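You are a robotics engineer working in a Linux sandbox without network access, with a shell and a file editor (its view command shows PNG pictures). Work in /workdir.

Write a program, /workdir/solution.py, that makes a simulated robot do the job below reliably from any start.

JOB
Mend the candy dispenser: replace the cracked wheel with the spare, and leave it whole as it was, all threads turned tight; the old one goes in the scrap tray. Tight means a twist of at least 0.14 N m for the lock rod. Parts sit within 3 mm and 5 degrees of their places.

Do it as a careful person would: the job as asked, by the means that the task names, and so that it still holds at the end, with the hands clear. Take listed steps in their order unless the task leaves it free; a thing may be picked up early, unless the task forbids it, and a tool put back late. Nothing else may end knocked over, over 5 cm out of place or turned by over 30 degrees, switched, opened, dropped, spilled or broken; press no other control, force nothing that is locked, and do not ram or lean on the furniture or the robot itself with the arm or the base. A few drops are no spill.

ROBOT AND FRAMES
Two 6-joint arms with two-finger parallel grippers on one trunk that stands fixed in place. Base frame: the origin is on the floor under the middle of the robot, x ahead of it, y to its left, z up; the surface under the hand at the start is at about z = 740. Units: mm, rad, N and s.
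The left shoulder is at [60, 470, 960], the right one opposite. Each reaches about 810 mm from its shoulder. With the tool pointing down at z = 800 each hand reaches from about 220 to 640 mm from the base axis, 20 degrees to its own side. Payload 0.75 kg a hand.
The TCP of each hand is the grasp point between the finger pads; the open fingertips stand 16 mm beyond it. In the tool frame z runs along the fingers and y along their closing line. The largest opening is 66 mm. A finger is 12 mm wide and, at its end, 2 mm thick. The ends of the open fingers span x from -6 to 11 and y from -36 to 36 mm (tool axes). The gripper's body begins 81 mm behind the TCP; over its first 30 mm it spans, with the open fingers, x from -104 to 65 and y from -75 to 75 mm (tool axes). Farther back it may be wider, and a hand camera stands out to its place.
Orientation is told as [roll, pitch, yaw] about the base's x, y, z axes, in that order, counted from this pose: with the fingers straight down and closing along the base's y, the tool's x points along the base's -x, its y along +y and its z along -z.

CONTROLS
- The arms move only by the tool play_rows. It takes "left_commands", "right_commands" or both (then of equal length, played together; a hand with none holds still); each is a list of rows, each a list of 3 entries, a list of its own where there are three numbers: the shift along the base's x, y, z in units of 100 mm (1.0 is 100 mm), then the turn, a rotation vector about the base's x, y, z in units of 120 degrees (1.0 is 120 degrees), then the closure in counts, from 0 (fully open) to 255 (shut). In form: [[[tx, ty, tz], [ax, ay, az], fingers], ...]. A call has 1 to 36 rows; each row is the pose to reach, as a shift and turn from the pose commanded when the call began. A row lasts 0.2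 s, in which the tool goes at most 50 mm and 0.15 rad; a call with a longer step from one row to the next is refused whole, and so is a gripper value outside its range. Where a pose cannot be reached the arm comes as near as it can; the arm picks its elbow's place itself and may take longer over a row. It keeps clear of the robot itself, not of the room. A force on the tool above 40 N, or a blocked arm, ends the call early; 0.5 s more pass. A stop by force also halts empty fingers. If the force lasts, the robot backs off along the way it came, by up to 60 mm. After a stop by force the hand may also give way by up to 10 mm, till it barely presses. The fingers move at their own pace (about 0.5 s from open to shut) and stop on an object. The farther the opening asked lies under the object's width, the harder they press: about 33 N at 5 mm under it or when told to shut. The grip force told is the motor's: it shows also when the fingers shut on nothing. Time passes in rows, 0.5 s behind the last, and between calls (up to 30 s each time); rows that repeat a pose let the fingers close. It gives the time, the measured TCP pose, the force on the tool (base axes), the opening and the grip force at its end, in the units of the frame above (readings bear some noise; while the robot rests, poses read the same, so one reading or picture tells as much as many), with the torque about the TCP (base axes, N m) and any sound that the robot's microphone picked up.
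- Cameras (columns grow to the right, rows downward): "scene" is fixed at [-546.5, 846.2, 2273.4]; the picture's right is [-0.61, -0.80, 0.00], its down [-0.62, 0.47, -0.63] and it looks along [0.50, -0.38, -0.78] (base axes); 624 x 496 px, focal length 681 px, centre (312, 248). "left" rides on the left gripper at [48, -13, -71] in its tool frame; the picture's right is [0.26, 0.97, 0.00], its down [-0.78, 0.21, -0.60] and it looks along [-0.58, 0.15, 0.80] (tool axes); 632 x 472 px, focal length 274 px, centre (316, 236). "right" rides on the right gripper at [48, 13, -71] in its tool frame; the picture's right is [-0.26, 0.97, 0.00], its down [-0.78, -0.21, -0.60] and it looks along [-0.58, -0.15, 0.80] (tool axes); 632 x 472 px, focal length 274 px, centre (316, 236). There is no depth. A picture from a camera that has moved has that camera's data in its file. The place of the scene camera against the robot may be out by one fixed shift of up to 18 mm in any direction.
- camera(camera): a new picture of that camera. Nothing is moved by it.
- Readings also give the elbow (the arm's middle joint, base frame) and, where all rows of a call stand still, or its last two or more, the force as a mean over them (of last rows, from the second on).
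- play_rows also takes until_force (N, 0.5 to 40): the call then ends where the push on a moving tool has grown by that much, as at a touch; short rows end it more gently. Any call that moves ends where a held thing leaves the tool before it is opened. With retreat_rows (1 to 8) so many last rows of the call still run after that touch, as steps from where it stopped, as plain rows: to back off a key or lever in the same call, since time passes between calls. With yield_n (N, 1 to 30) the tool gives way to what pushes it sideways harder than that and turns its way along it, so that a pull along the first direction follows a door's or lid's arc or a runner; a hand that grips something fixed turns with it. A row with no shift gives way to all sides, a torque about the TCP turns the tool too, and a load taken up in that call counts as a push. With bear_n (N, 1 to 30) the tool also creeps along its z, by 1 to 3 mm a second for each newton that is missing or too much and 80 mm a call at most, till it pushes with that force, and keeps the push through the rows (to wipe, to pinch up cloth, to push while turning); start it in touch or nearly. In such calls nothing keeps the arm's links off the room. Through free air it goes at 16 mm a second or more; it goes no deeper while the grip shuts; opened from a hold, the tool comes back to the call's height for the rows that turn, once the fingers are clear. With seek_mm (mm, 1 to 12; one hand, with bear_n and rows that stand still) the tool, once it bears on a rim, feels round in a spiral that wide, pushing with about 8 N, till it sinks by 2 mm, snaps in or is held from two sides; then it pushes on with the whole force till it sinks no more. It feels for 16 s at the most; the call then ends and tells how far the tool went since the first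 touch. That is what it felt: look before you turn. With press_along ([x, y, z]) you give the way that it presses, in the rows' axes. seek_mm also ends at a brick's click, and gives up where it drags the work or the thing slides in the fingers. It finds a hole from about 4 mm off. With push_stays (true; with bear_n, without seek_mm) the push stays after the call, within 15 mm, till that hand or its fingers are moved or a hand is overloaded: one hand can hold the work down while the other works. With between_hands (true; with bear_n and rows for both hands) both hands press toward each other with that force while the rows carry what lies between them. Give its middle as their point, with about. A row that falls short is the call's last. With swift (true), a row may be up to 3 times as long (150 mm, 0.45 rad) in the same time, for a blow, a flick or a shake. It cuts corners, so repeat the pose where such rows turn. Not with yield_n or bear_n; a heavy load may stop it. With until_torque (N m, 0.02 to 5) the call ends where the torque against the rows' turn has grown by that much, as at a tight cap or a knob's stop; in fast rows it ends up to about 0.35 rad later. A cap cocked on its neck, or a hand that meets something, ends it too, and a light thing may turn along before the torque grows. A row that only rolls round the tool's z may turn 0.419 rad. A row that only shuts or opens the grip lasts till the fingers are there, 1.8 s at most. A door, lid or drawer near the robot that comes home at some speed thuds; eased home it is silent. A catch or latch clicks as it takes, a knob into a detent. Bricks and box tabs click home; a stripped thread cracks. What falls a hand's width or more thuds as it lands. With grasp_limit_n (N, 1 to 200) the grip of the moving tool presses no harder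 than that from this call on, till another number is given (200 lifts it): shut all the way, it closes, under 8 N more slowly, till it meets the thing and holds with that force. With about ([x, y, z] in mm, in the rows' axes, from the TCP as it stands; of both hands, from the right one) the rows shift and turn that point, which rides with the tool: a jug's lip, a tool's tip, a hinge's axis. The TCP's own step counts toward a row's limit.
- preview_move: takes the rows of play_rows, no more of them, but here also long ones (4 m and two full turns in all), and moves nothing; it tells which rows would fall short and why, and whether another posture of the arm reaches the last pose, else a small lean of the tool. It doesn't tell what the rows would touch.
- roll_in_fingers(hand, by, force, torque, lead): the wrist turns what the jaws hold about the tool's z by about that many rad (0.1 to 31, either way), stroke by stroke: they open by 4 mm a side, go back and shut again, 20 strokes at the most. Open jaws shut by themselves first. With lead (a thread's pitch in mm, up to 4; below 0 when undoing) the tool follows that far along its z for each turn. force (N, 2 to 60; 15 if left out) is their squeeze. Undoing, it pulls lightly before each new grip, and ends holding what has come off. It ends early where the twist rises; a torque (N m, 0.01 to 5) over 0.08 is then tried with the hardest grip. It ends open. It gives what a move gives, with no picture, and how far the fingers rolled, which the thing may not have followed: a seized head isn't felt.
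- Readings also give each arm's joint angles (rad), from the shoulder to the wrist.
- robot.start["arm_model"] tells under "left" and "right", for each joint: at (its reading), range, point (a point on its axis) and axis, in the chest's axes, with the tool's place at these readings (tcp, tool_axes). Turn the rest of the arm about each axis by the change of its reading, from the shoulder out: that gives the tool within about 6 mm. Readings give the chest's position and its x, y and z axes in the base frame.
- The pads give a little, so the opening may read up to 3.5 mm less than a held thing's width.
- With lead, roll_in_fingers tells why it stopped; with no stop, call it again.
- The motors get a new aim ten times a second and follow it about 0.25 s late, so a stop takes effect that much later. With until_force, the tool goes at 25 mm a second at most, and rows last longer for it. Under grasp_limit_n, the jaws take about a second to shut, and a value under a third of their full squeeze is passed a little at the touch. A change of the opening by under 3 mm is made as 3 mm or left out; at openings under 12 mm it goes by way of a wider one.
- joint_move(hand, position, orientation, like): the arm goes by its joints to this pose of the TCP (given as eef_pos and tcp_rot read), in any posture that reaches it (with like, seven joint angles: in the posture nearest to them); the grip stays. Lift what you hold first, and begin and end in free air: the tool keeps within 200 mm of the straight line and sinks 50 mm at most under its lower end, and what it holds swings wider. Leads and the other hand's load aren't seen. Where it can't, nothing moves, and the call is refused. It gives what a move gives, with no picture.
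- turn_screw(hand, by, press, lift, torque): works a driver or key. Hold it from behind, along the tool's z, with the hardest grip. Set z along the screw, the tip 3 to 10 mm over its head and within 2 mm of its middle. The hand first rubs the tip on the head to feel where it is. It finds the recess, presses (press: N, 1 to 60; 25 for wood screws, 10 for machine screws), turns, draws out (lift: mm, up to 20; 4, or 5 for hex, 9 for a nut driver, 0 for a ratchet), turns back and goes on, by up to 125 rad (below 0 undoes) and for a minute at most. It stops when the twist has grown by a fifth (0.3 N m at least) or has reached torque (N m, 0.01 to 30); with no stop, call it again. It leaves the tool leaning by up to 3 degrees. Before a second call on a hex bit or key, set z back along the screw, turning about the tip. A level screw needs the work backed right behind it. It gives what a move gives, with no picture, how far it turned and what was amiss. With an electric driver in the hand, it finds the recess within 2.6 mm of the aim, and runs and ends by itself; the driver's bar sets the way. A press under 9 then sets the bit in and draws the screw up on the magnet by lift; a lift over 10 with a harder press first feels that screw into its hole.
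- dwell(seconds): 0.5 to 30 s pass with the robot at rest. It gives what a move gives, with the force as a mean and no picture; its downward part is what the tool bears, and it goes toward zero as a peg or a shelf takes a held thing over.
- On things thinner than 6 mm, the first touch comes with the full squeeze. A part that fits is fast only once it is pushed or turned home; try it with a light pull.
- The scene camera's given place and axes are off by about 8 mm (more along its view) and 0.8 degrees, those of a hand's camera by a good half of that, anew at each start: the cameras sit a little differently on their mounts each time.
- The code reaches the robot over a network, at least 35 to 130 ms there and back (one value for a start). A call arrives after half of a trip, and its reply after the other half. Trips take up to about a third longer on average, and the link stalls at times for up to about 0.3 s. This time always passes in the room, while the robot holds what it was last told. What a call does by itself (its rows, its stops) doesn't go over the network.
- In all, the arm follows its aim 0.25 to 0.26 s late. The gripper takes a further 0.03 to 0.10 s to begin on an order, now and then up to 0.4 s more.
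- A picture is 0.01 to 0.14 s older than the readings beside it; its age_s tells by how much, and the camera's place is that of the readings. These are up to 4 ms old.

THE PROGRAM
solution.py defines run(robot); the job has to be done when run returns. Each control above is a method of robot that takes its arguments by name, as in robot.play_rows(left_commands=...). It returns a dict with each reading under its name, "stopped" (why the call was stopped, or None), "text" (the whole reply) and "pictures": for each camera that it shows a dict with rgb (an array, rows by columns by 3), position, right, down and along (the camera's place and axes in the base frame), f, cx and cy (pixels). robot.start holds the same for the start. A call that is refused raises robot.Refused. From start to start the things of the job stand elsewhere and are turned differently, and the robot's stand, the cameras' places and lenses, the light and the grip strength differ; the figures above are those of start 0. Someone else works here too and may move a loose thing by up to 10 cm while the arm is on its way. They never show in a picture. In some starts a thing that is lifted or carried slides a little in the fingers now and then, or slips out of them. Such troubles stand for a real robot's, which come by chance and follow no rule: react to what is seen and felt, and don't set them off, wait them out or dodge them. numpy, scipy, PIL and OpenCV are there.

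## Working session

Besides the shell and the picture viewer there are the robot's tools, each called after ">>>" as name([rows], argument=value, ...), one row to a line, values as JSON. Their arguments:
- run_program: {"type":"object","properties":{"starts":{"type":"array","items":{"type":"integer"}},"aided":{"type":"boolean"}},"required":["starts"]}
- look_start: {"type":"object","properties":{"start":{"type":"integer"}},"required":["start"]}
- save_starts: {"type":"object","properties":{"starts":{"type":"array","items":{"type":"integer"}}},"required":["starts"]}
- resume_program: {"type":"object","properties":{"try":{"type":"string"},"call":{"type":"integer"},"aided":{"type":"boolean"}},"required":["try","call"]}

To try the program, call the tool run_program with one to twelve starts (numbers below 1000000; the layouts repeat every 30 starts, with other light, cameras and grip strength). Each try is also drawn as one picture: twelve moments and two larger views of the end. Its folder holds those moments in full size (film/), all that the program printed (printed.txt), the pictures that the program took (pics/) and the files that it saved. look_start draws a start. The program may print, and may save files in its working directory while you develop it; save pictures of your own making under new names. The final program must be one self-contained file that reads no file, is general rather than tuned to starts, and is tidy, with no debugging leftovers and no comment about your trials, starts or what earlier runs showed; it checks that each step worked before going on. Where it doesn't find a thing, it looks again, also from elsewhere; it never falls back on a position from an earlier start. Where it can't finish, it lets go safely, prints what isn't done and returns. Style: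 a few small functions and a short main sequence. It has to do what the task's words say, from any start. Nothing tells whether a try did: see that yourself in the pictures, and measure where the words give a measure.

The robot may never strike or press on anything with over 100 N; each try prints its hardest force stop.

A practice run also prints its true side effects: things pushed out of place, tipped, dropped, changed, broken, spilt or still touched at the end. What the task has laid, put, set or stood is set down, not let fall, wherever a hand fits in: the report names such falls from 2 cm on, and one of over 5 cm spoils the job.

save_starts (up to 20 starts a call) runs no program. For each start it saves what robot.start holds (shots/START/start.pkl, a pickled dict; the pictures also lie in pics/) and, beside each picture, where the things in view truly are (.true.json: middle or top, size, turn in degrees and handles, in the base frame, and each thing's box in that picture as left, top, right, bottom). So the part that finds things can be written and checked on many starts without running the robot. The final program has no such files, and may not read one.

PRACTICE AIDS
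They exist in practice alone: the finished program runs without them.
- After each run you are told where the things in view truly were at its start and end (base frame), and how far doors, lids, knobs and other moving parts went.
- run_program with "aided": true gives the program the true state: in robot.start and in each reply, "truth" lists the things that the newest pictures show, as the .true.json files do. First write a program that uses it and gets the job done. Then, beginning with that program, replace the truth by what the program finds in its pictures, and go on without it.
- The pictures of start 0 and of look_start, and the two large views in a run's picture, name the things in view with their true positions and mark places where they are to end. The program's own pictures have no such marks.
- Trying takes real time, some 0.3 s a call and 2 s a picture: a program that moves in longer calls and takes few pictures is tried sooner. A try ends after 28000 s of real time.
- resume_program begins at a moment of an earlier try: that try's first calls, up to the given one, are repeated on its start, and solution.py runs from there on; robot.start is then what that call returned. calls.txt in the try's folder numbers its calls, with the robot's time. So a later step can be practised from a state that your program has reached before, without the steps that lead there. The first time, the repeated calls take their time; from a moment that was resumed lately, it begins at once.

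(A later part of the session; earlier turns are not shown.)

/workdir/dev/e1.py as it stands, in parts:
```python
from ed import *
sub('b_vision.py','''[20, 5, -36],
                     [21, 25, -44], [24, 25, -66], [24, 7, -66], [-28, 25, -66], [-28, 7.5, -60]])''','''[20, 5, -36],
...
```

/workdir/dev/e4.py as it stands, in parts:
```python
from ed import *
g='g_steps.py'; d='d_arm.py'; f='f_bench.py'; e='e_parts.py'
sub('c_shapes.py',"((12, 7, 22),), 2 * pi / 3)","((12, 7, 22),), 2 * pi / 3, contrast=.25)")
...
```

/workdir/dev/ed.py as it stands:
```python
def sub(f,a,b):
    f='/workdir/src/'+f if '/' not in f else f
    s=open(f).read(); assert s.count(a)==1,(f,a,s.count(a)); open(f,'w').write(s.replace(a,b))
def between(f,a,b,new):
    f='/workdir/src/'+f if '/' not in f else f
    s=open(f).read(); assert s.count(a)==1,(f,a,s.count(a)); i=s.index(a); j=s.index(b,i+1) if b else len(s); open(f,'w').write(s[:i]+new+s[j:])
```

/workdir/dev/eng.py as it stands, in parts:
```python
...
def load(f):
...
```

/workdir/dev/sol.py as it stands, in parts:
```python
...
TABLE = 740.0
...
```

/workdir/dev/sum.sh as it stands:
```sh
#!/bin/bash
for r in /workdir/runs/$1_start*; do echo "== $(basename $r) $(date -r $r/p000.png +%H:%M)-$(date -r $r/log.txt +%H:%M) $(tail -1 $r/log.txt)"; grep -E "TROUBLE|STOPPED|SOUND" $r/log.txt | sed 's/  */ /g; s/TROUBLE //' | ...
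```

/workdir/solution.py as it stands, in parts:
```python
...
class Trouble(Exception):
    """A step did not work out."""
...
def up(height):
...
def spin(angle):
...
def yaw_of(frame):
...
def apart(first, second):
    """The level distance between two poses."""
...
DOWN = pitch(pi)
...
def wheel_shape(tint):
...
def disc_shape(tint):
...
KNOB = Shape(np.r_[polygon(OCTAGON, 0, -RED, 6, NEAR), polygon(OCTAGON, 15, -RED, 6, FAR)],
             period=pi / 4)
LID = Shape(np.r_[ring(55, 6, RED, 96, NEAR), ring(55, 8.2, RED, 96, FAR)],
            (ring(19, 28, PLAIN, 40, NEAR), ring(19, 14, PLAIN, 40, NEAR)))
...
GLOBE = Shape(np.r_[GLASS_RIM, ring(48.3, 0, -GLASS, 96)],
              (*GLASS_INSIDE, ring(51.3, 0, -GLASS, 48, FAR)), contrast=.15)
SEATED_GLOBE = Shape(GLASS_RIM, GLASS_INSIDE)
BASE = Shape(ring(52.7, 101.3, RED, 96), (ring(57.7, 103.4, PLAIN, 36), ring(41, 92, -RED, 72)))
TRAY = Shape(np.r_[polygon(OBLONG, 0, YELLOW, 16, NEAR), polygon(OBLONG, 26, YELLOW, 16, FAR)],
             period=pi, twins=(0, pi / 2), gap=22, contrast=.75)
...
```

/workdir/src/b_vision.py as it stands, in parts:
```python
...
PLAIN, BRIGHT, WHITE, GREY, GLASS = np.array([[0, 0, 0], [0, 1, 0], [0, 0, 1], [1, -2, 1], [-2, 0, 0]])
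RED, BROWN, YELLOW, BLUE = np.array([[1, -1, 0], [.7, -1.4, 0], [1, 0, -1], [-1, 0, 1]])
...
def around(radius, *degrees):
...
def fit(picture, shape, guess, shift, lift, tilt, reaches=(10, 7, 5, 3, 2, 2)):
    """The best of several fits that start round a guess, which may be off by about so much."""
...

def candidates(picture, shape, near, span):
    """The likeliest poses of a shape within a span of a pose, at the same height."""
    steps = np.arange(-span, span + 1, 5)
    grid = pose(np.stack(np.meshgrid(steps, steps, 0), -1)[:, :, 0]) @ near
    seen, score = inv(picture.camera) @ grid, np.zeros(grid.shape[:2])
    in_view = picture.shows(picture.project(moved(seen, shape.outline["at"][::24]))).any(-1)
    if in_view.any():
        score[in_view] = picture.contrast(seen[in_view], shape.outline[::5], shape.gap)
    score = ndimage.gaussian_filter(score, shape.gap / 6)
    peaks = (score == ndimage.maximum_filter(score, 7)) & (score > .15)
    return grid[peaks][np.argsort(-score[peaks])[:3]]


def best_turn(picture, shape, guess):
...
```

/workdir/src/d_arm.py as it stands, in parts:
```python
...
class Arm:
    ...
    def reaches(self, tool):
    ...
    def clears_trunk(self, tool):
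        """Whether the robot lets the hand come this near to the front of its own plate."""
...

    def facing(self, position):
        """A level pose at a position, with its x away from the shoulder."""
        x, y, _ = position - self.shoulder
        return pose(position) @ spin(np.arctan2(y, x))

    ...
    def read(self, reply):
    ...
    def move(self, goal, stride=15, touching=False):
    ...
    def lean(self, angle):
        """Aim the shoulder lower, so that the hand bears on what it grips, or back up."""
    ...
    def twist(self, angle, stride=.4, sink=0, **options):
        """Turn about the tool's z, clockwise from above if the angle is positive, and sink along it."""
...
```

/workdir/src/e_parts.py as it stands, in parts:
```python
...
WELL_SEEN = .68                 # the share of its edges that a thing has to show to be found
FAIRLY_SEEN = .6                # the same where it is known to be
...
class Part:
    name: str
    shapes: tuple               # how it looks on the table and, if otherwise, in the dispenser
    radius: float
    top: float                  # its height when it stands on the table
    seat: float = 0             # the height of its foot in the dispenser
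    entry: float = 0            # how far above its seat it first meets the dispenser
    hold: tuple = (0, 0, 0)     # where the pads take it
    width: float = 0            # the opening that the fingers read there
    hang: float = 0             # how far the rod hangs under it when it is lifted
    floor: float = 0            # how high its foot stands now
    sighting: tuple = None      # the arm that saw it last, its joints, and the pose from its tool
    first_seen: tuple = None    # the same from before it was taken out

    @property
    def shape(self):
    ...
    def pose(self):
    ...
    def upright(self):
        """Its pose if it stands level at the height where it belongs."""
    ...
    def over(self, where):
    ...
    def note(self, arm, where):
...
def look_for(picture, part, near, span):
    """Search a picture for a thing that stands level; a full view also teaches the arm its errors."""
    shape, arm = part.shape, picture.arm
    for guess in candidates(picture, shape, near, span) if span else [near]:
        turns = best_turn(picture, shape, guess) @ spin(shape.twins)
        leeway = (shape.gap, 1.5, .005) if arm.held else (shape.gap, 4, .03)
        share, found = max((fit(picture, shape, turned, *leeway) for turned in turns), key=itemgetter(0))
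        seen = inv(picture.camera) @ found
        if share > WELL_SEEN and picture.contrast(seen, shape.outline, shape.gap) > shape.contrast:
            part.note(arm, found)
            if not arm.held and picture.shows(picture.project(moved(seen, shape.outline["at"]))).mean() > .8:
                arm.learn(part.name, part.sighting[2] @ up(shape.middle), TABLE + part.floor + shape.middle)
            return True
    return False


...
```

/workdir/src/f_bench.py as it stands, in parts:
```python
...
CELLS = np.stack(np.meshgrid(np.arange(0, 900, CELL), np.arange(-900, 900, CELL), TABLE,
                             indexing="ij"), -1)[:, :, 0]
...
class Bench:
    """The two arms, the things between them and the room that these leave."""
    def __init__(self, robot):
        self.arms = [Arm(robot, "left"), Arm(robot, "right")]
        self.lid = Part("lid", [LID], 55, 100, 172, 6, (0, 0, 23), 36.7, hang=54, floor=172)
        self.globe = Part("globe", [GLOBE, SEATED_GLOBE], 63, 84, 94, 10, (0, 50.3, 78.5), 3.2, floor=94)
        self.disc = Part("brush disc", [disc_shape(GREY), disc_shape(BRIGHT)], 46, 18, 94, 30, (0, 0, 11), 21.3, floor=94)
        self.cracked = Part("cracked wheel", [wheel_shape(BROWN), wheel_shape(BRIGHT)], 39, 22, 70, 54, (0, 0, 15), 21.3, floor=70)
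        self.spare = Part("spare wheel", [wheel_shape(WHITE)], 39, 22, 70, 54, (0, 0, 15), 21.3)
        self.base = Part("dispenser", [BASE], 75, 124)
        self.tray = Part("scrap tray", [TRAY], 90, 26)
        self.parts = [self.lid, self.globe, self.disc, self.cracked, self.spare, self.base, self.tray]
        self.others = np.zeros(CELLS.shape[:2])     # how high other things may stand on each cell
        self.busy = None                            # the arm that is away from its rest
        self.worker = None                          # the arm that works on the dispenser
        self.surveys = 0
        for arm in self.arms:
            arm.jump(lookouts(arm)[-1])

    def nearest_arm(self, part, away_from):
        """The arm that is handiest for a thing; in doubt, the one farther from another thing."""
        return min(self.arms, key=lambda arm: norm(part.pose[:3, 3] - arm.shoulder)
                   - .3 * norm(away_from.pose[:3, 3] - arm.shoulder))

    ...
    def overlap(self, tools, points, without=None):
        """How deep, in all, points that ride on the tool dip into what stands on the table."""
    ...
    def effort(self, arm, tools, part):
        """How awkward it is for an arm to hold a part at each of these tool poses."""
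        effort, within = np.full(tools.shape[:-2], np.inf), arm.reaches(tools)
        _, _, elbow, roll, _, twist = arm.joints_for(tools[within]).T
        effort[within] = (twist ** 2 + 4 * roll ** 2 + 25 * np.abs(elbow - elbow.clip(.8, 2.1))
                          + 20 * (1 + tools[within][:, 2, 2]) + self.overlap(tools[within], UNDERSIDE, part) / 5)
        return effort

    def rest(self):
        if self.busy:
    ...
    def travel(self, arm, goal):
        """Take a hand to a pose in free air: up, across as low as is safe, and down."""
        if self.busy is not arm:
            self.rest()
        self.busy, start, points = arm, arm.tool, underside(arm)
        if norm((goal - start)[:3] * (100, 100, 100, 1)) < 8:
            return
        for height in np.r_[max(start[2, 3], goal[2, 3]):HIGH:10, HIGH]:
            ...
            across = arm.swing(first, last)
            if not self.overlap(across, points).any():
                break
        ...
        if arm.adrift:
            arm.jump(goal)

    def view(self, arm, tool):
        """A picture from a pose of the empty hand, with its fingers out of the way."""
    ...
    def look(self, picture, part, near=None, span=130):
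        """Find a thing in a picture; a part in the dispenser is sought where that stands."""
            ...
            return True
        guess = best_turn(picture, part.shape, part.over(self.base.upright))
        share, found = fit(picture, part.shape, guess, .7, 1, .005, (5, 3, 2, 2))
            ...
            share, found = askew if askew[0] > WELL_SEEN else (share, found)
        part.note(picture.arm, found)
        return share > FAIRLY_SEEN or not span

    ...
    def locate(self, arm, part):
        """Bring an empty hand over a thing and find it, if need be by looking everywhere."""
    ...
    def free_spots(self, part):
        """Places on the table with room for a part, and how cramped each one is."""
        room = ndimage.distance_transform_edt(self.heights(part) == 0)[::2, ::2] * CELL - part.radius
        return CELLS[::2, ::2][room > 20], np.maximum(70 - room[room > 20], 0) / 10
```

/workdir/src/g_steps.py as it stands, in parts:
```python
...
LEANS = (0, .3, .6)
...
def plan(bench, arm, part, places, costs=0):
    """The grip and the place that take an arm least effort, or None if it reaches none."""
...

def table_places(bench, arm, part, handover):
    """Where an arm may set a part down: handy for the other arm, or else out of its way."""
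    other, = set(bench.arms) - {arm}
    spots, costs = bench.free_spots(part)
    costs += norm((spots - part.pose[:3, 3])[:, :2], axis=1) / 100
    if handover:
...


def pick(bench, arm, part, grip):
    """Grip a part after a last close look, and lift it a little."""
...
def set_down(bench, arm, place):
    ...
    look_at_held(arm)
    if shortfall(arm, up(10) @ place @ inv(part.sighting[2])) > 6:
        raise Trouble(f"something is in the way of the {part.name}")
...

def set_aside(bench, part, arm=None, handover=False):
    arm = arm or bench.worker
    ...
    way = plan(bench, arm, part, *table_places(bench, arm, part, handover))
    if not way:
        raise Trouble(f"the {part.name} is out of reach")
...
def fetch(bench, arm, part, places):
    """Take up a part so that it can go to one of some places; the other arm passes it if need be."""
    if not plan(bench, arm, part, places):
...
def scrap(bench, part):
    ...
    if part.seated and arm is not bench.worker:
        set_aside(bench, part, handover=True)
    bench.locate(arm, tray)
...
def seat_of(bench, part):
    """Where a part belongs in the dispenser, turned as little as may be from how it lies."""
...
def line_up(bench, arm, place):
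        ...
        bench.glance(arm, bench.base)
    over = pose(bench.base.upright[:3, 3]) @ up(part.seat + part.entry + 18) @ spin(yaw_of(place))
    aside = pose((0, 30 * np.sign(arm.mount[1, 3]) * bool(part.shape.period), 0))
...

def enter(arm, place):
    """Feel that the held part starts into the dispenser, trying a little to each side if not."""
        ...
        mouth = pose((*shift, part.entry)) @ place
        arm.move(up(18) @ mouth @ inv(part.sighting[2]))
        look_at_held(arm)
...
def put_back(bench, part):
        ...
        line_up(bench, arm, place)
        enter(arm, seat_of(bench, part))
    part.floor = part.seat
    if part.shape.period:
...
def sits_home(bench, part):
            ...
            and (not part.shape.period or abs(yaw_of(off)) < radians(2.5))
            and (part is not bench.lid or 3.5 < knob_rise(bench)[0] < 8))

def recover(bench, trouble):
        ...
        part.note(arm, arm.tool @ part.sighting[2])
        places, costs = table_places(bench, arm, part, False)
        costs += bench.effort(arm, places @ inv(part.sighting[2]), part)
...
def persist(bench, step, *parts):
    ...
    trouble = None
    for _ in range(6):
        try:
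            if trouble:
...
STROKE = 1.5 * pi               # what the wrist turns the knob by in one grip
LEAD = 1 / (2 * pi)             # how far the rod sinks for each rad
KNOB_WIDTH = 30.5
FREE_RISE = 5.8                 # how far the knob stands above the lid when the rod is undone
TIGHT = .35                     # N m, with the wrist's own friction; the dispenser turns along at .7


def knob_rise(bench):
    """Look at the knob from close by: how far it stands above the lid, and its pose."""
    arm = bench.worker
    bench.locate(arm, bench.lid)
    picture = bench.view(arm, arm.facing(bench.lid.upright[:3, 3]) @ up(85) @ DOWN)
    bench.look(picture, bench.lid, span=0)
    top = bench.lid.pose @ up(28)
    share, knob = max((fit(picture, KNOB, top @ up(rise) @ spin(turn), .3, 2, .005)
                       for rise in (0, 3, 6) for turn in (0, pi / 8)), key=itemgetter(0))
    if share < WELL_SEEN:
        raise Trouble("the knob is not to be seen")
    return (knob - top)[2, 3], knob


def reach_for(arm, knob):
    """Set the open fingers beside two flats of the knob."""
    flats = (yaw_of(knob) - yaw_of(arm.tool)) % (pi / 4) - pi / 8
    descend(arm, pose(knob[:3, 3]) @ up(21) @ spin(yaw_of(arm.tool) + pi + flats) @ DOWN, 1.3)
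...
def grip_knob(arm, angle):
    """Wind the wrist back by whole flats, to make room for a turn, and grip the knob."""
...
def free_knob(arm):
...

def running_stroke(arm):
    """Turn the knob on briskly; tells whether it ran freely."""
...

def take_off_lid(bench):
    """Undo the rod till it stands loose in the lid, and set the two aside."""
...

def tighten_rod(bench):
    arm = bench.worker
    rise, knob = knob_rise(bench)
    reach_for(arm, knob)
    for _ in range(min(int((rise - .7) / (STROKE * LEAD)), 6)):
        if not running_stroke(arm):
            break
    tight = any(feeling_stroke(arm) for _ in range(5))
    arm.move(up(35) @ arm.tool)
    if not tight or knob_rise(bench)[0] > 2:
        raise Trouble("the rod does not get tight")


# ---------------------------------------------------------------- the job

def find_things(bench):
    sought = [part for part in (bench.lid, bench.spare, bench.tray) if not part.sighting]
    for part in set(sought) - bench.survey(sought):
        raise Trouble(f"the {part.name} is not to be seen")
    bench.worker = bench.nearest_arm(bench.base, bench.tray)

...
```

```bash
cd /workdir; python3 - <<'E'
import sys; sys.path.insert(0,'dev')
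from ed import *
D='d_arm.py'; P='e_parts.py'; B='f_bench.py'; G='g_steps.py'
sub(P,'''    entry: float = 0            # how far above its seat it first meets the dispenser
''','''    narrows: tuple = ()         # how far above its seat it may catch on its way there
''')
between(B,'''        self.lid = Part(''','''        self.base = Part(''','''        wheel = dict(radius=39, top=22, seat=70, narrows=(54, 23), hold=(0, 0, 15), width=21.3)
        self.lid = Part("lid", [LID], radius=55, top=100, seat=172, narrows=(6,),
                        hold=(0, 0, 23), width=36.7, hang=54, floor=172)
        self.globe = Part("globe", [GLOBE, SEATED_GLOBE], radius=63, top=84, seat=94, narrows=(10,),
                          hold=(0, 50.3, 78.5), width=3.2, floor=94)
        self.disc = Part("brush disc", [disc_shape(GREY), disc_shape(BRIGHT)], radius=46, top=18,
                         seat=94, narrows=(30,), hold=(0, 0, 11), width=21.3, floor=94)
        self.cracked = Part("cracked wheel", [wheel_shape(BROWN), wheel_shape(BRIGHT)], **wheel, floor=70)
        self.spare = Part("spare wheel", [wheel_shape(WHITE)], **wheel)
''')
sub(B,'''Part("dispenser", [BASE], 75, 124)''','''Part("dispenser", [BASE], radius=75, top=124)''')
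sub(B,'''Part("scrap tray", [TRAY], 90, 26)''','''Part("scrap tray", [TRAY], radius=90, top=26)''')
sub(B,'''        self.surveys = 0
''','''        self.surveys = 0
        self.mishaps = 0                            # in this step; each makes the next choices freer
''')
sub(B,'''        effort, within = np.full(tools.shape[:-2], np.inf), arm.reaches(tools)
''','''        effort, within = np.full(tools.shape[:-2], np.inf), arm.reaches(tools) & arm.clears_trunk(tools)
''')
sub(B,'''        return effort

''','''        return effort + np.random.default_rng(self.mishaps).random(effort.shape) * self.mishaps ** 2 / 2

''')
sub(B,'''            if not self.overlap(across, points).any():''','''            if arm.clears_trunk(across).all() and not self.overlap(across, points).any():''')
between(B,'''        guess = best_turn(picture, part.shape, part.over(self.base.upright))''','''        part.note(picture.arm, found)
        return share''','''        guesses = [best_turn(picture, part.shape, part.over(self.base.upright))]
        if part.sighting:
            guesses.append(part.over(self.base.upright))
        share, found = best_fit(picture, part.shape, guesses, .7, 1, .005, (5, 3, 2, 2))
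        if share < FAIRLY_SEEN:
            askew = best_fit(picture, part.shape, guesses, 3, 4, .05)
            share, found = askew if askew[0] > WELL_SEEN else (share, found)
''')
sub('b_vision.py','''def candidates(''','''def best_fit(picture, shape, guesses, *leeway):
    return max((fit(picture, shape, guess, *leeway) for guess in guesses), key=itemgetter(0))


def candidates(''')
sub(P,'''max((fit(picture, shape, turned, *leeway) for turned in turns), key=itemgetter(0))''','''best_fit(picture, shape, turns, *leeway)''')

between(G,'''def table_places(''','''def pick(''','''def table_places(part, spots, costs):
    """The best and nearest of some spots for a part, each with several turns, and their costs."""
    if not len(spots):
        raise Trouble(f"there is no room for the {part.name}")
    costs = costs + apart(spots, part.pose) / 100
    best = np.argsort(costs)[:150]
    turns = spin(yaw_of(part.pose) + np.radians(np.arange(-120, 121, 30)))
    return (spots[best, None] @ turns).reshape(-1, 4, 4), np.repeat(costs[best], len(turns))


def parking_places(bench, other, part):
    """Where a part may wait, out of another arm's way."""
    spots, costs = bench.free_spots(part)
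    return table_places(part, spots, costs + np.maximum(800 - apart(spots, pose(other.shoulder)), 0) / 20)


def handover_places(bench, other, part):
    """Where another arm can take a part with ease, and more easily than where it is."""
    spots, costs = bench.free_spots(part)
    useful = np.all([apart(spots, pose(arm.shoulder)) < 720 for arm in bench.arms], 0)
    if not part.seated:
        useful &= apart(spots, pose(other.shoulder)) < apart(part.pose, pose(other.shoulder)) - 30
    farther = np.array([other.facing(spot[:3, 3]) @ pose((30, 0, 0)) for spot in spots[useful]])
    grips = part.grips(LEANS[:1] if other is bench.worker else LEANS)
    effort = bench.effort(other, farther.reshape(-1, 1, 4, 4) @ grips, part).min(1)
    return table_places(part, spots[useful], costs[useful] + effort)


''')
sub(B,'''        return CELLS[::2, ::2][room > 20], np''','''        return pose(CELLS[::2, ::2])[room > 20], np''')
sub(G,'''inv(part.sighting[2])) > 6:''','''inv(part.sighting[2])) > 8:''')
between(G,'''def set_aside(''','''    if not way:''','''def set_aside(bench, part, arm=None, places=parking_places):
    arm = arm or bench.worker
    bench.locate(arm, part)
    way = plan(bench, arm, part, *places(bench, bench.other(arm), part))
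''')
sub(G,'''        other, = set(bench.arms) - {arm}
        set_aside(bench, part, other, handover=True)''','''        set_aside(bench, part, bench.other(arm), handover_places)''')
sub(G,'''        set_aside(bench, part, handover=True)''','''        set_aside(bench, part, bench.worker, handover_places)''')
sub(B,'''    def nearest_arm(''','''    def other(self, arm):
        return self.arms[arm is self.arms[0]]

    def nearest_arm(''')
sub(G,'''part.seat + part.entry + 18''','''part.seat + part.narrows[0] + 18''')
between(G,'''def enter(''','''        arm.move(up(18) @ mouth''','''def enter(arm, seat, height):
    """Feel that the held part gets past a height above its seat, trying a little to each side if not."""
    part = arm.held
    depth = min(height, 9)
    for shift in [(0, 0), *around(1.2, 0, 180, 90, 270), *around(2.4, 30, 210, 90, 270, 150, 330)]:
        mouth = pose((*shift, height)) @ seat
''')
sub(G,'''        enter(arm, seat_of(bench, part))
''','''        for height in part.narrows:
            enter(arm, seat_of(bench, part), height)
''')
sub(G,'''table_places(bench, arm, part, False)''','''table_places(part, *bench.free_spots(part))''')
sub(G,'''    for _ in range(6):
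        try:''','''    for bench.mishaps in range(6):
        try:''')
between(G,'''FREE_RISE = 5.8''','''def reach_for(''','''FREE_RISE = 5.8                 # how far the knob stands above the lid when the rod is undone
TIGHT = .42                     # N m, with the wrist's own friction; the dispenser turns along at .7
BEARING = .03                   # the shoulder's lead that keeps the dispenser pressed to the table


def knob_rise(bench):
    """Look at the knob from close by: how far it stands above the lid, and its pose."""
    arm = bench.worker
    bench.locate(arm, bench.lid)
    picture = bench.view(arm, arm.facing(bench.lid.upright[:3, 3]) @ up(85) @ DOWN)
    bench.look(picture, bench.lid, span=0)
    top = bench.lid.pose @ up(27.45)
    guesses = [top @ up(rise) @ spin(turn) for rise in (.5, 3, 6) for turn in (0, pi / 8)]
    share, knob = best_fit(picture, KNOB, guesses, 1.5, 3, .02)
    if share < WELL_SEEN:
        raise Trouble("the knob is not to be seen")
    rise = (knob - top)[2, 3]
    return rise * (rise > .9), knob


''')
between(G,'''def running_stroke(''','''def take_off_lid(''','''def tightening_stroke(arm, turn):
    """Grip the knob, bear on it and turn it on; tells whether the turn met a stop."""
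    grip_knob(arm, STROKE)
    arm.lean(BEARING)
    stopped = turn(arm)
    arm.lean(-BEARING)
    free_knob(arm)
    return stopped


def briskly(arm):
    return arm.twist(STROKE, sink=STROKE * LEAD, until_torque=.3)


def step_by_step(arm):
    """Turn on by steps, small ones where it goes hard, till the rod is tight or the stroke ends."""
    hard_steps = 0
    while arm.joints[5] < STROKE / 2:
        step = .16 if arm.torque < .17 else .04
        arm.twist(step, sink=step * LEAD)
        hard_steps = hard_steps + 1 if arm.torque > .21 else 0
        if arm.torque >= TIGHT or hard_steps >= 10:
            return True
    return False


''')
between(G,'''def tighten_rod(''','''# ---------------------------------------------------------------- the job''','''def tighten_rod(bench):
    """Screw the rod in; if its thread does not take, the lid comes off to be put on anew."""
    arm = bench.worker
    if not bench.lid.seated:
        put_back(bench, bench.lid)
    rise, knob = knob_rise(bench)
    reach_for(arm, knob)
    for _ in range(min(int((rise - .6) / (STROKE * LEAD)), 7)):
        if tightening_stroke(arm, briskly):
            raise Trouble("the rod runs hard")
    tight = any(tightening_stroke(arm, step_by_step) for _ in range(5))
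    arm.move(up(35) @ arm.tool)
    rise, _ = knob_rise(bench)
    if rise > FREE_RISE - 1.2:
        take_off_lid(bench)
    if rise or not tight:
        raise Trouble("the rod does not get tight")


''')
sub(G,'''3.5 < knob_rise(bench)[0] < 8''','''4 < knob_rise(bench)[0] < 8''')
E
grep -n "entry\|handover" src/*.py; dev/mk.sh; python3 -c "import ast;ast.parse(open('/workdir/solution.py').read())"
```

```text
src/g_steps.py:34:def handover_places(bench, other, part):
src/g_steps.py:127:        set_aside(bench, part, bench.other(arm), handover_places)
src/g_steps.py:140:        set_aside(bench, part, bench.worker, handover_places)
1319 solution.py
```

```bash
cd /workdir; python3 - <<'E'
import sys; sys.path.insert(0,'dev')
from ed import *
D='d_arm.py'; P='e_parts.py'; B='f_bench.py'; G='g_steps.py'
between(G,'''def parking_places(''','''def pick(''','''def parking_places(bench, arm, part):
    """Where an arm may leave a part, out of the other arm's way."""
    other, = set(bench.arms) - {arm}
    spots, costs = bench.free_spots(part)
    return table_places(part, spots, costs + np.maximum(800 - other.distance(spots), 0) / 20)


def handover_places(bench, arm, part, taker):
    """Where an arm may leave a part so that its taker gets it with more ease than now."""
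    spots, costs = bench.free_spots(part)
    limit = 720 if part.seated else np.clip(taker.distance(part.pose) - 30, 450, 720)
    useful = (arm.distance(spots) < 720) & (taker.distance(spots) < limit)
    farther = np.array([taker.facing(spot[:3, 3]) @ pose((30, 0, 0)) for spot in spots[useful]])
    grips = part.grips(LEANS[:1] if taker is bench.worker else LEANS)
    effort = bench.effort(taker, farther.reshape(-1, 1, 4, 4) @ grips, part).min(1)
    return table_places(part, spots[useful], costs[useful] + effort)


''')
between(G,'''def set_aside(''','''    if not way:''','''def set_aside(bench, part, arm=None, taker=None):
    arm = arm or bench.worker
    bench.locate(arm, part)
    places = handover_places(bench, arm, part, taker) if taker else parking_places(bench, arm, part)
    way = plan(bench, arm, part, *places)
''')
sub(G,'''        set_aside(bench, part, bench.other(arm), handover_places)''','''        grips = part.pose @ part.grips(LEANS)
        giver = min(bench.arms, key=lambda giver: bench.effort(giver, grips, part).min())
        set_aside(bench, part, giver, taker=arm)''')
sub(G,'''some places; the other arm passes it if need be."""''','''some places; it is first brought nearer if need be."""''')
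sub(G,'''set_aside(bench, part, bench.worker, handover_places)''','''set_aside(bench, part, taker=arm)''')
between(B,'''    def other(self''','''    def nearest_arm(''','')
sub(B,'''lambda arm: norm(part.pose[:3, 3] - arm.shoulder)
                   - .3 * norm(away_from.pose[:3, 3] - arm.shoulder))''','''lambda arm: arm.distance(part.pose) - .3 * arm.distance(away_from.pose))''')
sub(D,'''    def facing(self''','''    def distance(self, where):
        return apart(where, pose(self.shoulder))

    def facing(self''')
between(G,'''    hard_steps = 0
    while''','''def take_off_lid(''','''    hard_steps = 0
    for _ in range(60):
        step = .16 if arm.torque < .17 else .04
        arm.twist(step, sink=step * LEAD)
        hard_steps = hard_steps + 1 if arm.torque > .21 else 0
        tight = arm.torque >= TIGHT or hard_steps >= 10
        if tight or arm.joints[5] > STROKE / 2:
            break
    return tight


''')
sub(G,'''            raise Trouble("the rod runs hard")''','''            break''')
sub(G,'''    for bench.mishaps in range(6):
        try:''','''    for mishaps in range(6):
        bench.mishaps = mishaps
        try:''')
E
dev/mk.sh; cd dev; cat > dry.py <<'E'
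# planning dry run on all layouts with true places
from off import *
import time
class R:
    def __init__(s,n): s.start=pickle.load(open(f'/workdir/shots/{n}/start.pkl','rb'))
    def joint_move(s,**k): return s.start
import json,glob
for n in range(30):
    b=Bench(R(n)); T={}
    for f in glob.glob(f'/workdir/shots/{n}/pics/*.true.json'):
        j=json.load(open(f))
        for t in (j if isinstance(j,list) else j.get('things',j.get('truth'))):
            if 'centre' in t: T[t['name']]=t
    L,Rr=b.arms
    for p,k in ((b.base,'candy dispenser lid'),(b.spare,'spare'),(b.tray,'scrap tray'),(b.cracked,'candy dispenser lid')):
        p.note(L,pose((*T[k]['centre'][:2],TABLE+p.floor))@spin(radians(T[k]['yaw'])))
    b.cracked.first_seen=b.spare.first_seen=b.cracked.sighting
    for p in (b.lid,b.globe,b.disc): p.floor=0
    b.others[CELLS[...,0]<160]=100; b.worker=b.nearest_arm(b.base,b.tray); t=time.time()
    ta=b.nearest_arm(b.tray,b.base)
    w=plan(b,L,b.cracked,*handover_places(b,L,b.cracked,ta)); out=f'{n} {b.worker.name} {ta.name} crack->{w[1][:2,3]}'
    b.cracked.floor=0; b.cracked.note(L,w[1]); out+=' tray '+str(bool(plan(b,ta,b.cracked,b.tray.upright@up(4)@spin(np.radians(np.arange(0,360,15)))))); b.cracked.sighting=None
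    places=seat_of(b,b.spare)@spin(np.arange(3)*2*pi/3); w=plan(b,L,b.spare,places); out+=f' spare {b.spare.pose[:2,3]} {bool(w)}'
    if not w:
        g=b.spare.pose@b.spare.grips(LEANS); giver=min(b.arms,key=lambda a:b.effort(a,g,b.spare).min())
        w=plan(b,giver,b.spare,*handover_places(b,giver,b.spare,L)); b.spare.note(L,w[1]); out+=f' {giver.name}->{w[1][:2,3]} {bool(plan(b,L,b.spare,places))}'
    print(out,f'{time.time()-t:.1f}s')
E
python3 dry.py 2>&1 | tail -32
```

```text
1323 solution.py
0 left right crack->[380.  20.] tray True spare [267. -77.] True 0.2s
Traceback (most recent call last):
  File "/workdir/dev/dry.py", line 16, in <module>
    p.note(L,pose((*T[k]['centre'][:2],TABLE+p.floor))@spin(radians(T[k]['yaw'])))
                    ~^^^
KeyError: 'scrap tray'
```

```bash
cd /workdir/dev; python3 - <<'E'
s=open('dry.py').read()
s=s.replace("    L,Rr=b.arms\n","    L,Rr=b.arms\n    if not all(k in T for k in ('scrap tray','spare','candy dispenser lid')): print(n,'unseen'); continue\n")
open('dry.py','w').write(s)
E
python3 dry.py 2>&1 | tail -32
```

```text
0 left right crack->[380.  20.] tray True spare [267. -77.] True 0.2s
1 unseen
2 left right crack->[260. -40.] tray True spare [ 365. -155.] False right->[260. -20.] True 0.3s
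3 left right crack->[260. -60.] tray True spare [461.  97.] True 0.1s
4 left right crack->[380.  20.] tray True spare [279.  16.] True 0.2s
5 left right crack->[280. -20.] tray True spare [437. -26.] False right->[320.  20.] True 0.4s
6 unseen
7 left right crack->[260. -40.] tray True spare [419. -62.] False right->[280.   0.] True 0.3s
8 left right crack->[260. 140.] tray True spare [264.  -8.] True 0.1s
9 unseen
10 left right crack->[360.   0.] tray True spare [233.  76.] True 0.2s
11 left right crack->[260.  60.] tray True spare [335. -47.] True 0.2s
12 unseen
13 left right crack->[260.  20.] tray True spare [ 310. -113.] False right->[260. -20.] True 0.2s
14 left right crack->[260. -40.] tray True spare [369.  36.] True 0.1s
15 left right crack->[260.  40.] tray True spare [349. -34.] True 0.1s
16 left right crack->[300. -60.] tray True spare [222.  15.] True 0.1s
17 left right crack->[260. -40.] tray True spare [385.  25.] True 0.1s
18 left right crack->[260.  20.] tray True spare [353. -45.] True 0.1s
19 unseen
20 left right crack->[380.  20.] tray True spare [222.  53.] True 0.1s
21 left right crack->[360. -40.] tray True spare [262. -67.] True 0.1s
22 left right crack->[280.   0.] tray True spare [439.  -5.] False left->[320.  20.] True 0.3s
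23 left right crack->[260.   0.] tray True spare [304. -87.] False right->[260. -20.] True 0.1s
24 left right crack->[380. -20.] tray True spare [289. -15.] True 0.1s
25 unseen
26 unseen
27 left right crack->[320. -60.] tray True spare [ 226. -101.] True 0.1s
28 unseen
29 left right crack->[240. 160.] tray True spare [ 339. -205.] False right->[280. 140.] True 0.2s
```

>>> run_program(starts=[0,4,5,7,8,9,10,15,16,17,18,29], aided=true)

```text
start 0: the program ran to its end; ended at 610 s after 284 calls; force stops 0; side effects: none; picture: runs/039_start0/film.png
truly, at the start (base frame, mm): candy dispenser base middle [297.0, 203.0, 802.0], turned -29.0 degrees; spare middle [267.0, -77.0, 751.0], turned 164.0 degrees; brush disc middle [302.0, 212.0, 843.0], turned -29.0 degrees; candy dispenser globe middle [302.0, 212.0, 876.0], turned -29.0 degrees; candy dispenser lid middle [302.0, 212.0, 926.0], turned -29.0 degrees; lock rod middle [302.0, 212.0, 908.0], turned -29.0 degrees; cracked wheel middle [302.0, 212.0, 821.0], turned -29.0 degrees; scrap tray top [462.0, -177.0, 744.0], turned -106.0 degrees; leaflet middle [561.0, 453.0, 873.0], turned -74.0 degrees; scrap tray middle [462.0, -177.0, 753.0], turned -106.0 degrees
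truly, at the end (base frame, mm): candy dispenser base middle [297.0, 205.0, 802.0], turned -27.0 degrees; spare middle [303.0, 214.0, 821.0], turned -146.0 degrees; brush disc middle [302.0, 214.0, 843.0], turned -28.0 degrees; candy dispenser globe middle [302.0, 215.0, 876.0], turned -33.0 degrees; candy dispenser lid middle [350.0, 401.0, 754.0], turned 31.0 degrees; lock rod middle [322.0, 27.0, 752.0], turned 10.0 degrees; cracked wheel middle [466.0, -177.0, 755.0], turned -60.0 degrees; scrap tray top [462.0, -178.0, 744.0], turned -106.0 degrees; leaflet middle [561.0, 453.0, 873.0], turned -74.0 degrees
Stopped, as something is in the way of the lid. Not done: put back the lid, tighten the lock rod

start 4: the program ran to its end; ended at 734 s after 392 calls; force stops 0; side effects: none; picture: runs/039_start4/film.png
truly, at the start (base frame, mm): candy dispenser base middle [348.0, 181.0, 802.0], turned -70.0 degrees; spare middle [279.0, 16.0, 751.0], turned -80.0 degrees; brush disc middle [358.0, 185.0, 843.0], turned -70.0 degrees; candy dispenser globe middle [358.0, 185.0, 876.0], turned -70.0 degrees; candy dispenser lid middle [358.0, 185.0, 926.0], turned -70.0 degrees; lock rod middle [358.0, 185.0, 908.0], turned -70.0 degrees; cracked wheel middle [358.0, 185.0, 821.0], turned -70.0 degrees; scrap tray top [481.0, -207.0, 744.0], turned -64.0 degrees; scrap tray middle [481.0, -207.0, 753.0], turned -64.0 degrees
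truly, at the end (base frame, mm): candy dispenser base middle [347.0, 186.0, 802.0], turned -63.0 degrees; spare middle [358.0, 191.0, 821.0], turned -64.0 degrees; brush disc middle [358.0, 191.0, 843.0], turned -63.0 degrees; candy dispenser globe middle [357.0, 191.0, 876.0], turned -58.0 degrees; candy dispenser lid middle [357.0, 190.0, 926.0], turned -75.0 degrees; lock rod middle [357.0, 191.0, 908.0], turned 94.0 degrees; cracked wheel middle [485.0, -204.0, 755.0], turned -49.0 degrees; scrap tray top [481.0, -207.0, 744.0], turned -64.0 degrees

start 5: the program ran to its end; ended at 934 s after 474 calls; force stops 0; side effects: none; picture: runs/039_start5/film.png
truly, at the start (base frame, mm): candy dispenser base middle [459.0, 148.0, 802.0], turned -91.0 degrees; spare middle [437.0, -26.0, 751.0], turned -53.0 degrees; brush disc middle [470.0, 148.0, 843.0], turned -91.0 degrees; candy dispenser globe middle [470.0, 148.0, 876.0], turned -91.0 degrees; candy dispenser lid middle [470.0, 148.0, 926.0], turned -91.0 degrees; lock rod middle [470.0, 148.0, 908.0], turned -91.0 degrees; cracked wheel middle [470.0, 148.0, 821.0], turned -91.0 degrees; scrap tray top [531.0, -240.0, 744.0], turned -93.0 degrees; scrap tray middle [531.0, -240.0, 753.0], turned -93.0 degrees
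truly, at the end (base frame, mm): candy dispenser base middle [460.0, 147.0, 802.0], turned -85.0 degrees; spare middle [471.0, 148.0, 821.0], turned 36.0 degrees; brush disc middle [470.0, 148.0, 843.0], turned -85.0 degrees; candy dispenser globe middle [471.0, 148.0, 876.0], turned -80.0 degrees; candy dispenser lid middle [470.0, 147.0, 926.0], turned -89.0 degrees; lock rod middle [470.0, 148.0, 908.0], turned -129.0 degrees; cracked wheel middle [534.0, -239.0, 755.0], turned -139.0 degrees; scrap tray top [531.0, -240.0, 744.0], turned -93.0 degrees

start 7: the program ran to its end; ended at 814 s after 442 calls; force stops 0; side effects: none; picture: runs/039_start7/film.png
truly, at the start (base frame, mm): candy dispenser base middle [395.0, 148.0, 802.0], turned -152.0 degrees; spare middle [419.0, -62.0, 751.0], turned 155.0 degrees; brush disc middle [400.0, 139.0, 843.0], turned -152.0 degrees; candy dispenser globe middle [400.0, 139.0, 876.0], turned -152.0 degrees; candy dispenser lid middle [400.0, 139.0, 926.0], turned -152.0 degrees; lock rod middle [400.0, 139.0, 908.0], turned -152.0 degrees; cracked wheel middle [400.0, 139.0, 821.0], turned -152.0 degrees; scrap tray top [377.0, -264.0, 744.0], turned -79.0 degrees; scrap tray middle [377.0, -264.0, 753.0], turned -79.0 degrees
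truly, at the end (base frame, mm): candy dispenser base middle [396.0, 148.0, 802.0], turned -152.0 degrees; brush disc middle [400.0, 139.0, 843.0], turned -152.0 degrees; candy dispenser globe middle [401.0, 139.0, 876.0], turned -146.0 degrees; candy dispenser lid middle [400.0, 138.0, 926.0], turned -156.0 degrees; lock rod middle [401.0, 139.0, 908.0], turned -143.0 degrees; cracked wheel middle [384.0, -267.0, 755.0], turned -138.0 degrees; scrap tray top [377.0, -264.0, 744.0], turned -79.0 degrees; scrap tray middle [377.0, -264.0, 753.0], turned -79.0 degrees

start 8: the program ran to its end; ended at 882 s after 450 calls; force stops 0; side effects: none; picture: runs/039_start8/film.png
truly, at the start (base frame, mm): candy dispenser base middle [435.0, 114.0, 802.0], turned -40.0 degrees; spare middle [264.0, -8.0, 751.0], turned 9.0 degrees; brush disc middle [442.0, 122.0, 843.0], turned -40.0 degrees; candy dispenser globe middle [442.0, 122.0, 876.0], turned -40.0 degrees; candy dispenser lid middle [442.0, 122.0, 926.0], turned -40.0 degrees; lock rod middle [442.0, 122.0, 908.0], turned -40.0 degrees; cracked wheel middle [442.0, 122.0, 821.0], turned -40.0 degrees; scrap tray top [475.0, -148.0, 744.0], turned -109.0 degrees; scrap tray middle [475.0, -148.0, 753.0], turned -109.0 degrees
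truly, at the end (base frame, mm): candy dispenser base middle [440.0, 116.0, 802.0], turned -43.0 degrees; brush disc middle [447.0, 123.0, 843.0], turned -43.0 degrees; candy dispenser globe middle [446.0, 122.0, 876.0], turned -37.0 degrees; candy dispenser lid middle [447.0, 122.0, 926.0], turned -35.0 degrees; lock rod middle [447.0, 123.0, 908.0], turned -124.0 degrees; cracked wheel middle [476.0, -148.0, 755.0], turned -47.0 degrees; scrap tray top [475.0, -148.0, 744.0], turned -109.0 degrees

start 9: the program ran to its end; ended at 932 s after 468 calls; force stops 0; side effects: none; picture: runs/039_start9/film.png
truly, at the start (base frame, mm): candy dispenser base middle [426.0, 134.0, 802.0], turned -122.0 degrees; spare middle [453.0, -98.0, 751.0], turned -68.0 degrees; brush disc middle [435.0, 128.0, 843.0], turned -122.0 degrees; candy dispenser globe middle [435.0, 128.0, 876.0], turned -122.0 degrees; candy dispenser lid middle [435.0, 128.0, 926.0], turned -122.0 degrees; lock rod middle [435.0, 128.0, 908.0], turned -122.0 degrees; scrap tray top [566.0, -248.0, 744.0], turned -96.0 degrees
truly, at the end (base frame, mm): candy dispenser base middle [426.0, 134.0, 802.0], turned -122.0 degrees; brush disc middle [436.0, 128.0, 843.0], turned -122.0 degrees; candy dispenser globe middle [436.0, 127.0, 876.0], turned -124.0 degrees; candy dispenser lid middle [435.0, 127.0, 926.0], turned -121.0 degrees; lock rod middle [435.0, 128.0, 908.0], turned -19.0 degrees; cracked wheel middle [567.0, -247.0, 755.0], turned -49.0 degrees; scrap tray top [566.0, -248.0, 744.0], turned -96.0 degrees

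start 10: the program ran to its end; ended at 819 s after 435 calls; force stops 0; side effects: none; picture: runs/039_start10/film.png
truly, at the start (base frame, mm): candy dispenser base middle [406.0, 192.0, 802.0], turned -86.0 degrees; spare middle [233.0, 76.0, 751.0], turned -37.0 degrees; brush disc middle [416.0, 193.0, 843.0], turned -86.0 degrees; candy dispenser globe middle [416.0, 193.0, 876.0], turned -86.0 degrees; candy dispenser lid middle [416.0, 193.0, 926.0], turned -86.0 degrees; lock rod middle [416.0, 193.0, 908.0], turned -86.0 degrees; cracked wheel middle [416.0, 193.0, 821.0], turned -86.0 degrees; scrap tray top [306.0, -210.0, 744.0], turned -91.0 degrees; scrap tray middle [306.0, -210.0, 753.0], turned -91.0 degrees
truly, at the end (base frame, mm): candy dispenser base middle [409.0, 194.0, 802.0], turned -90.0 degrees; brush disc middle [420.0, 194.0, 843.0], turned -91.0 degrees; candy dispenser globe middle [420.0, 195.0, 876.0], turned -85.0 degrees; candy dispenser lid middle [420.0, 194.0, 926.0], turned -93.0 degrees; lock rod middle [420.0, 194.0, 908.0], turned -6.0 degrees; cracked wheel middle [306.0, -207.0, 755.0], turned -151.0 degrees; scrap tray top [306.0, -210.0, 744.0], turned -91.0 degrees; scrap tray middle [306.0, -210.0, 753.0], turned -91.0 degrees

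start 15: the program ran to its end; ended at 820 s after 417 calls; force stops 0; side effects: none; picture: runs/039_start15/film.png
truly, at the start (base frame, mm): candy dispenser base middle [402.0, 141.0, 802.0], turned -137.0 degrees; spare middle [349.0, -34.0, 751.0], turned -126.0 degrees; brush disc middle [410.0, 133.0, 843.0], turned -137.0 degrees; candy dispenser globe middle [410.0, 133.0, 876.0], turned -137.0 degrees; candy dispenser lid middle [410.0, 133.0, 926.0], turned -137.0 degrees; lock rod middle [410.0, 133.0, 908.0], turned -137.0 degrees; cracked wheel middle [410.0, 133.0, 821.0], turned -137.0 degrees; scrap tray top [513.0, -219.0, 744.0], turned -81.0 degrees; scrap tray middle [513.0, -219.0, 753.0], turned -81.0 degrees
truly, at the end (base frame, mm): candy dispenser base middle [403.0, 141.0, 802.0], turned -136.0 degrees; candy dispenser globe middle [411.0, 133.0, 876.0], turned -138.0 degrees; candy dispenser lid middle [410.0, 134.0, 926.0], turned -153.0 degrees; lock rod middle [410.0, 133.0, 908.0], turned -56.0 degrees; cracked wheel middle [517.0, -218.0, 755.0], turned 155.0 degrees; scrap tray top [513.0, -219.0, 744.0], turned -81.0 degrees

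start 16: the program ran to its end; ended at 791 s after 405 calls; force stops 0; side effects: none; picture: runs/039_start16/film.png
truly, at the start (base frame, mm): candy dispenser base middle [383.0, 72.0, 802.0], turned -84.0 degrees; spare middle [222.0, 15.0, 751.0], turned -135.0 degrees; brush disc middle [394.0, 73.0, 843.0], turned -84.0 degrees; candy dispenser globe middle [394.0, 73.0, 876.0], turned -84.0 degrees; candy dispenser lid middle [394.0, 73.0, 926.0], turned -84.0 degrees; lock rod middle [394.0, 73.0, 908.0], turned -84.0 degrees; cracked wheel middle [394.0, 73.0, 821.0], turned -84.0 degrees; scrap tray top [352.0, -244.0, 744.0], turned -117.0 degrees; scrap tray middle [352.0, -244.0, 753.0], turned -117.0 degrees
truly, at the end (base frame, mm): candy dispenser base middle [384.0, 73.0, 802.0], turned -83.0 degrees; brush disc middle [395.0, 74.0, 843.0], turned -83.0 degrees; candy dispenser globe middle [394.0, 74.0, 876.0], turned -99.0 degrees; candy dispenser lid middle [394.0, 75.0, 926.0], turned -111.0 degrees; lock rod middle [394.0, 74.0, 908.0], turned 2.0 degrees; cracked wheel middle [352.0, -243.0, 755.0], turned -40.0 degrees; scrap tray top [352.0, -244.0, 744.0], turned -117.0 degrees; scrap tray middle [352.0, -244.0, 753.0], turned -117.0 degrees

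start 17: the program ran to its end; ended at 684 s after 345 calls; force stops 0; side effects: none; picture: runs/039_start17/film.png
truly, at the start (base frame, mm): candy dispenser base middle [427.0, 244.0, 802.0], turned -49.0 degrees; spare middle [385.0, 25.0, 751.0], turned -30.0 degrees; brush disc middle [435.0, 251.0, 843.0], turned -49.0 degrees; candy dispenser globe middle [435.0, 251.0, 876.0], turned -49.0 degrees; candy dispenser lid middle [435.0, 251.0, 926.0], turned -49.0 degrees; lock rod middle [435.0, 251.0, 908.0], turned -49.0 degrees; cracked wheel middle [435.0, 251.0, 821.0], turned -49.0 degrees; scrap tray top [490.0, -186.0, 744.0], turned -109.0 degrees; scrap tray middle [490.0, -186.0, 753.0], turned -109.0 degrees
truly, at the end (base frame, mm): candy dispenser base middle [430.0, 251.0, 802.0], turned -56.0 degrees; spare middle [439.0, 258.0, 821.0], turned -56.0 degrees; brush disc middle [439.0, 258.0, 843.0], turned -56.0 degrees; candy dispenser globe middle [438.0, 258.0, 876.0], turned -61.0 degrees; candy dispenser lid middle [439.0, 257.0, 926.0], turned -47.0 degrees; lock rod middle [439.0, 257.0, 909.0], turned -47.0 degrees; cracked wheel middle [492.0, -185.0, 755.0], turned 176.0 degrees; scrap tray top [490.0, -186.0, 744.0], turned -109.0 degrees

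start 18: the program ran to its end; ended at 795 s after 408 calls; force stops 0; side effects: none; picture: runs/039_start18/film.png
truly, at the start (base frame, mm): candy dispenser base middle [397.0, 108.0, 802.0], turned -86.0 degrees; spare middle [353.0, -45.0, 751.0], turned 72.0 degrees; brush disc middle [408.0, 109.0, 843.0], turned -86.0 degrees; candy dispenser globe middle [408.0, 109.0, 876.0], turned -86.0 degrees; candy dispenser lid middle [408.0, 109.0, 926.0], turned -86.0 degrees; lock rod middle [408.0, 109.0, 908.0], turned -86.0 degrees; scrap tray top [382.0, -209.0, 744.0], turned -85.0 degrees; scrap tray middle [382.0, -209.0, 753.0], turned -85.0 degrees
truly, at the end (base frame, mm): candy dispenser base middle [397.0, 108.0, 802.0], turned -86.0 degrees; brush disc middle [407.0, 108.0, 843.0], turned -86.0 degrees; candy dispenser globe middle [408.0, 107.0, 876.0], turned -80.0 degrees; candy dispenser lid middle [408.0, 108.0, 926.0], turned -93.0 degrees; lock rod middle [408.0, 108.0, 908.0], turned -30.0 degrees; cracked wheel middle [383.0, -208.0, 755.0], turned -12.0 degrees; scrap tray top [383.0, -209.0, 744.0], turned -85.0 degrees; scrap tray middle [383.0, -209.0, 753.0], turned -85.0 degrees

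start 29: the program ran to its end; ended at 480 s after 188 calls; force stops 0; side effects: none; picture: runs/039_start29/film.png
truly, at the start (base frame, mm): candy dispenser base middle [327.0, 3.0, 802.0], turned -82.0 degrees; spare middle [339.0, -205.0, 751.0], turned -59.0 degrees; brush disc middle [337.0, 4.0, 843.0], turned -82.0 degrees; candy dispenser globe middle [337.0, 4.0, 876.0], turned -82.0 degrees; candy dispenser lid middle [337.0, 4.0, 926.0], turned -82.0 degrees; lock rod middle [337.0, 4.0, 908.0], turned -82.0 degrees; cracked wheel middle [337.0, 4.0, 821.0], turned -82.0 degrees; scrap tray top [525.0, -209.0, 744.0], turned -56.0 degrees; scrap tray middle [525.0, -209.0, 753.0], turned -56.0 degrees; leaflet middle [603.0, 190.0, 873.0], turned -102.0 degrees
truly, at the end (base frame, mm): candy dispenser base middle [327.0, 3.0, 802.0], turned -81.0 degrees; spare middle [339.0, -205.0, 751.0], turned -59.0 degrees; brush disc middle [575.0, 529.0, 749.0], turned -20.0 degrees; candy dispenser globe middle [417.0, 446.0, 782.0], turned -78.0 degrees; candy dispenser lid middle [379.0, 266.0, 754.0], turned -48.0 degrees; lock rod middle [379.0, 267.0, 790.0], turned -51.0 degrees; cracked wheel middle [281.0, 169.0, 751.0], turned -51.0 degrees; scrap tray top [525.0, -209.0, 744.0], turned -56.0 degrees
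Stopped, as the cracked wheel is no longer where it was. Not done: scrap the cracked wheel, put in the spare wheel, put back the brush disc, put back the globe, put back the lid, tighten the lock rod
```

```bash
cd /workdir; dev/sum.sh 039 8
```

```text
== 039_start0 08:04-08:23 284  610.0  END cpu 33.7888865
255 544.0 nothing bears the lid;259 556.5 something is in the way of the lid;263 564.8 something is in the way of the lid;267 572.2 something is in the way of the lid;271 580.4 something is in the way of the lid;275 587.8 something is in the way of the lid;
== 039_start10 08:04-08:33 435  819.5  END cpu 35.581274518
131 293.5 STOPPED stopped in row 6 (left hand): the held thing left th;131 293.5 stopped in row 6 (left hand): the held thing left the tool; ;
== 039_start15 08:04-08:32 417  819.8  END cpu 34.893693083
261 569.6 STOPPED stopped in row 6 (left hand): the held thing left th;261 569.6 stopped in row 6 (left hand): the held thing left the tool; ;336 711.9 the fingers missed the knob;
== 039_start16 08:04-08:31 405  790.9  END cpu 35.508736088999996
222 491.0 STOPPED stopped in row 8 (left hand): the held thing left th;222 491.0 stopped in row 8 (left hand): the held thing left the tool; ;357 721.5 the fingers missed the knob;
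== 039_start17 08:04-08:28 345  683.5  END cpu 30.319925121

== 039_start18 08:04-08:32 408  794.5  END cpu 35.382733011
262 575.5 the lid does not sit right;
== 039_start29 08:04-08:18 188  480.1  END cpu 26.996450055
142 336.5 the cracked wheel is no longer where it was;151 363.3 the cracked wheel is no longer where it was;160 390.1 the cracked wheel is no longer where it was;169 417.2 the cracked wheel is no longer where it was;178 444.0 the cracked wheel is no longer where it was;186 469.9 the cracked wheel is no longer where it was;
== 039_start4 08:04-08:31 392  734.1  END cpu 33.385960749
143 319.8 STOPPED stopped in row 14 (right hand): the held thing left ;143 319.8 stopped in row 14 (right hand): the held thing left the tool;
== 039_start5 08:04-08:35 474  933.9  END cpu 48.550636644
 34 72.6 the fingers missed the knob; 47 98.1 the fingers missed the knob;
== 039_start7 08:04-08:35 442  813.5  END cpu 36.117203236
199 445.7 the spare wheel does not sit right;
== 039_start8 08:04-08:36 450  881.5  END cpu 40.319933037000006
113 252.7 STOPPED stopped in row 8 (left hand): the held thing left th;113 252.7 stopped in row 8 (left hand): the held thing left the tool; ;287 617.6 the lid does not sit right;368 761.4 the fingers missed the knob;
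== 039_start9 08:04-08:36 468  931.8  END cpu 35.76276065
321 694.9 the lid does not go in;
```

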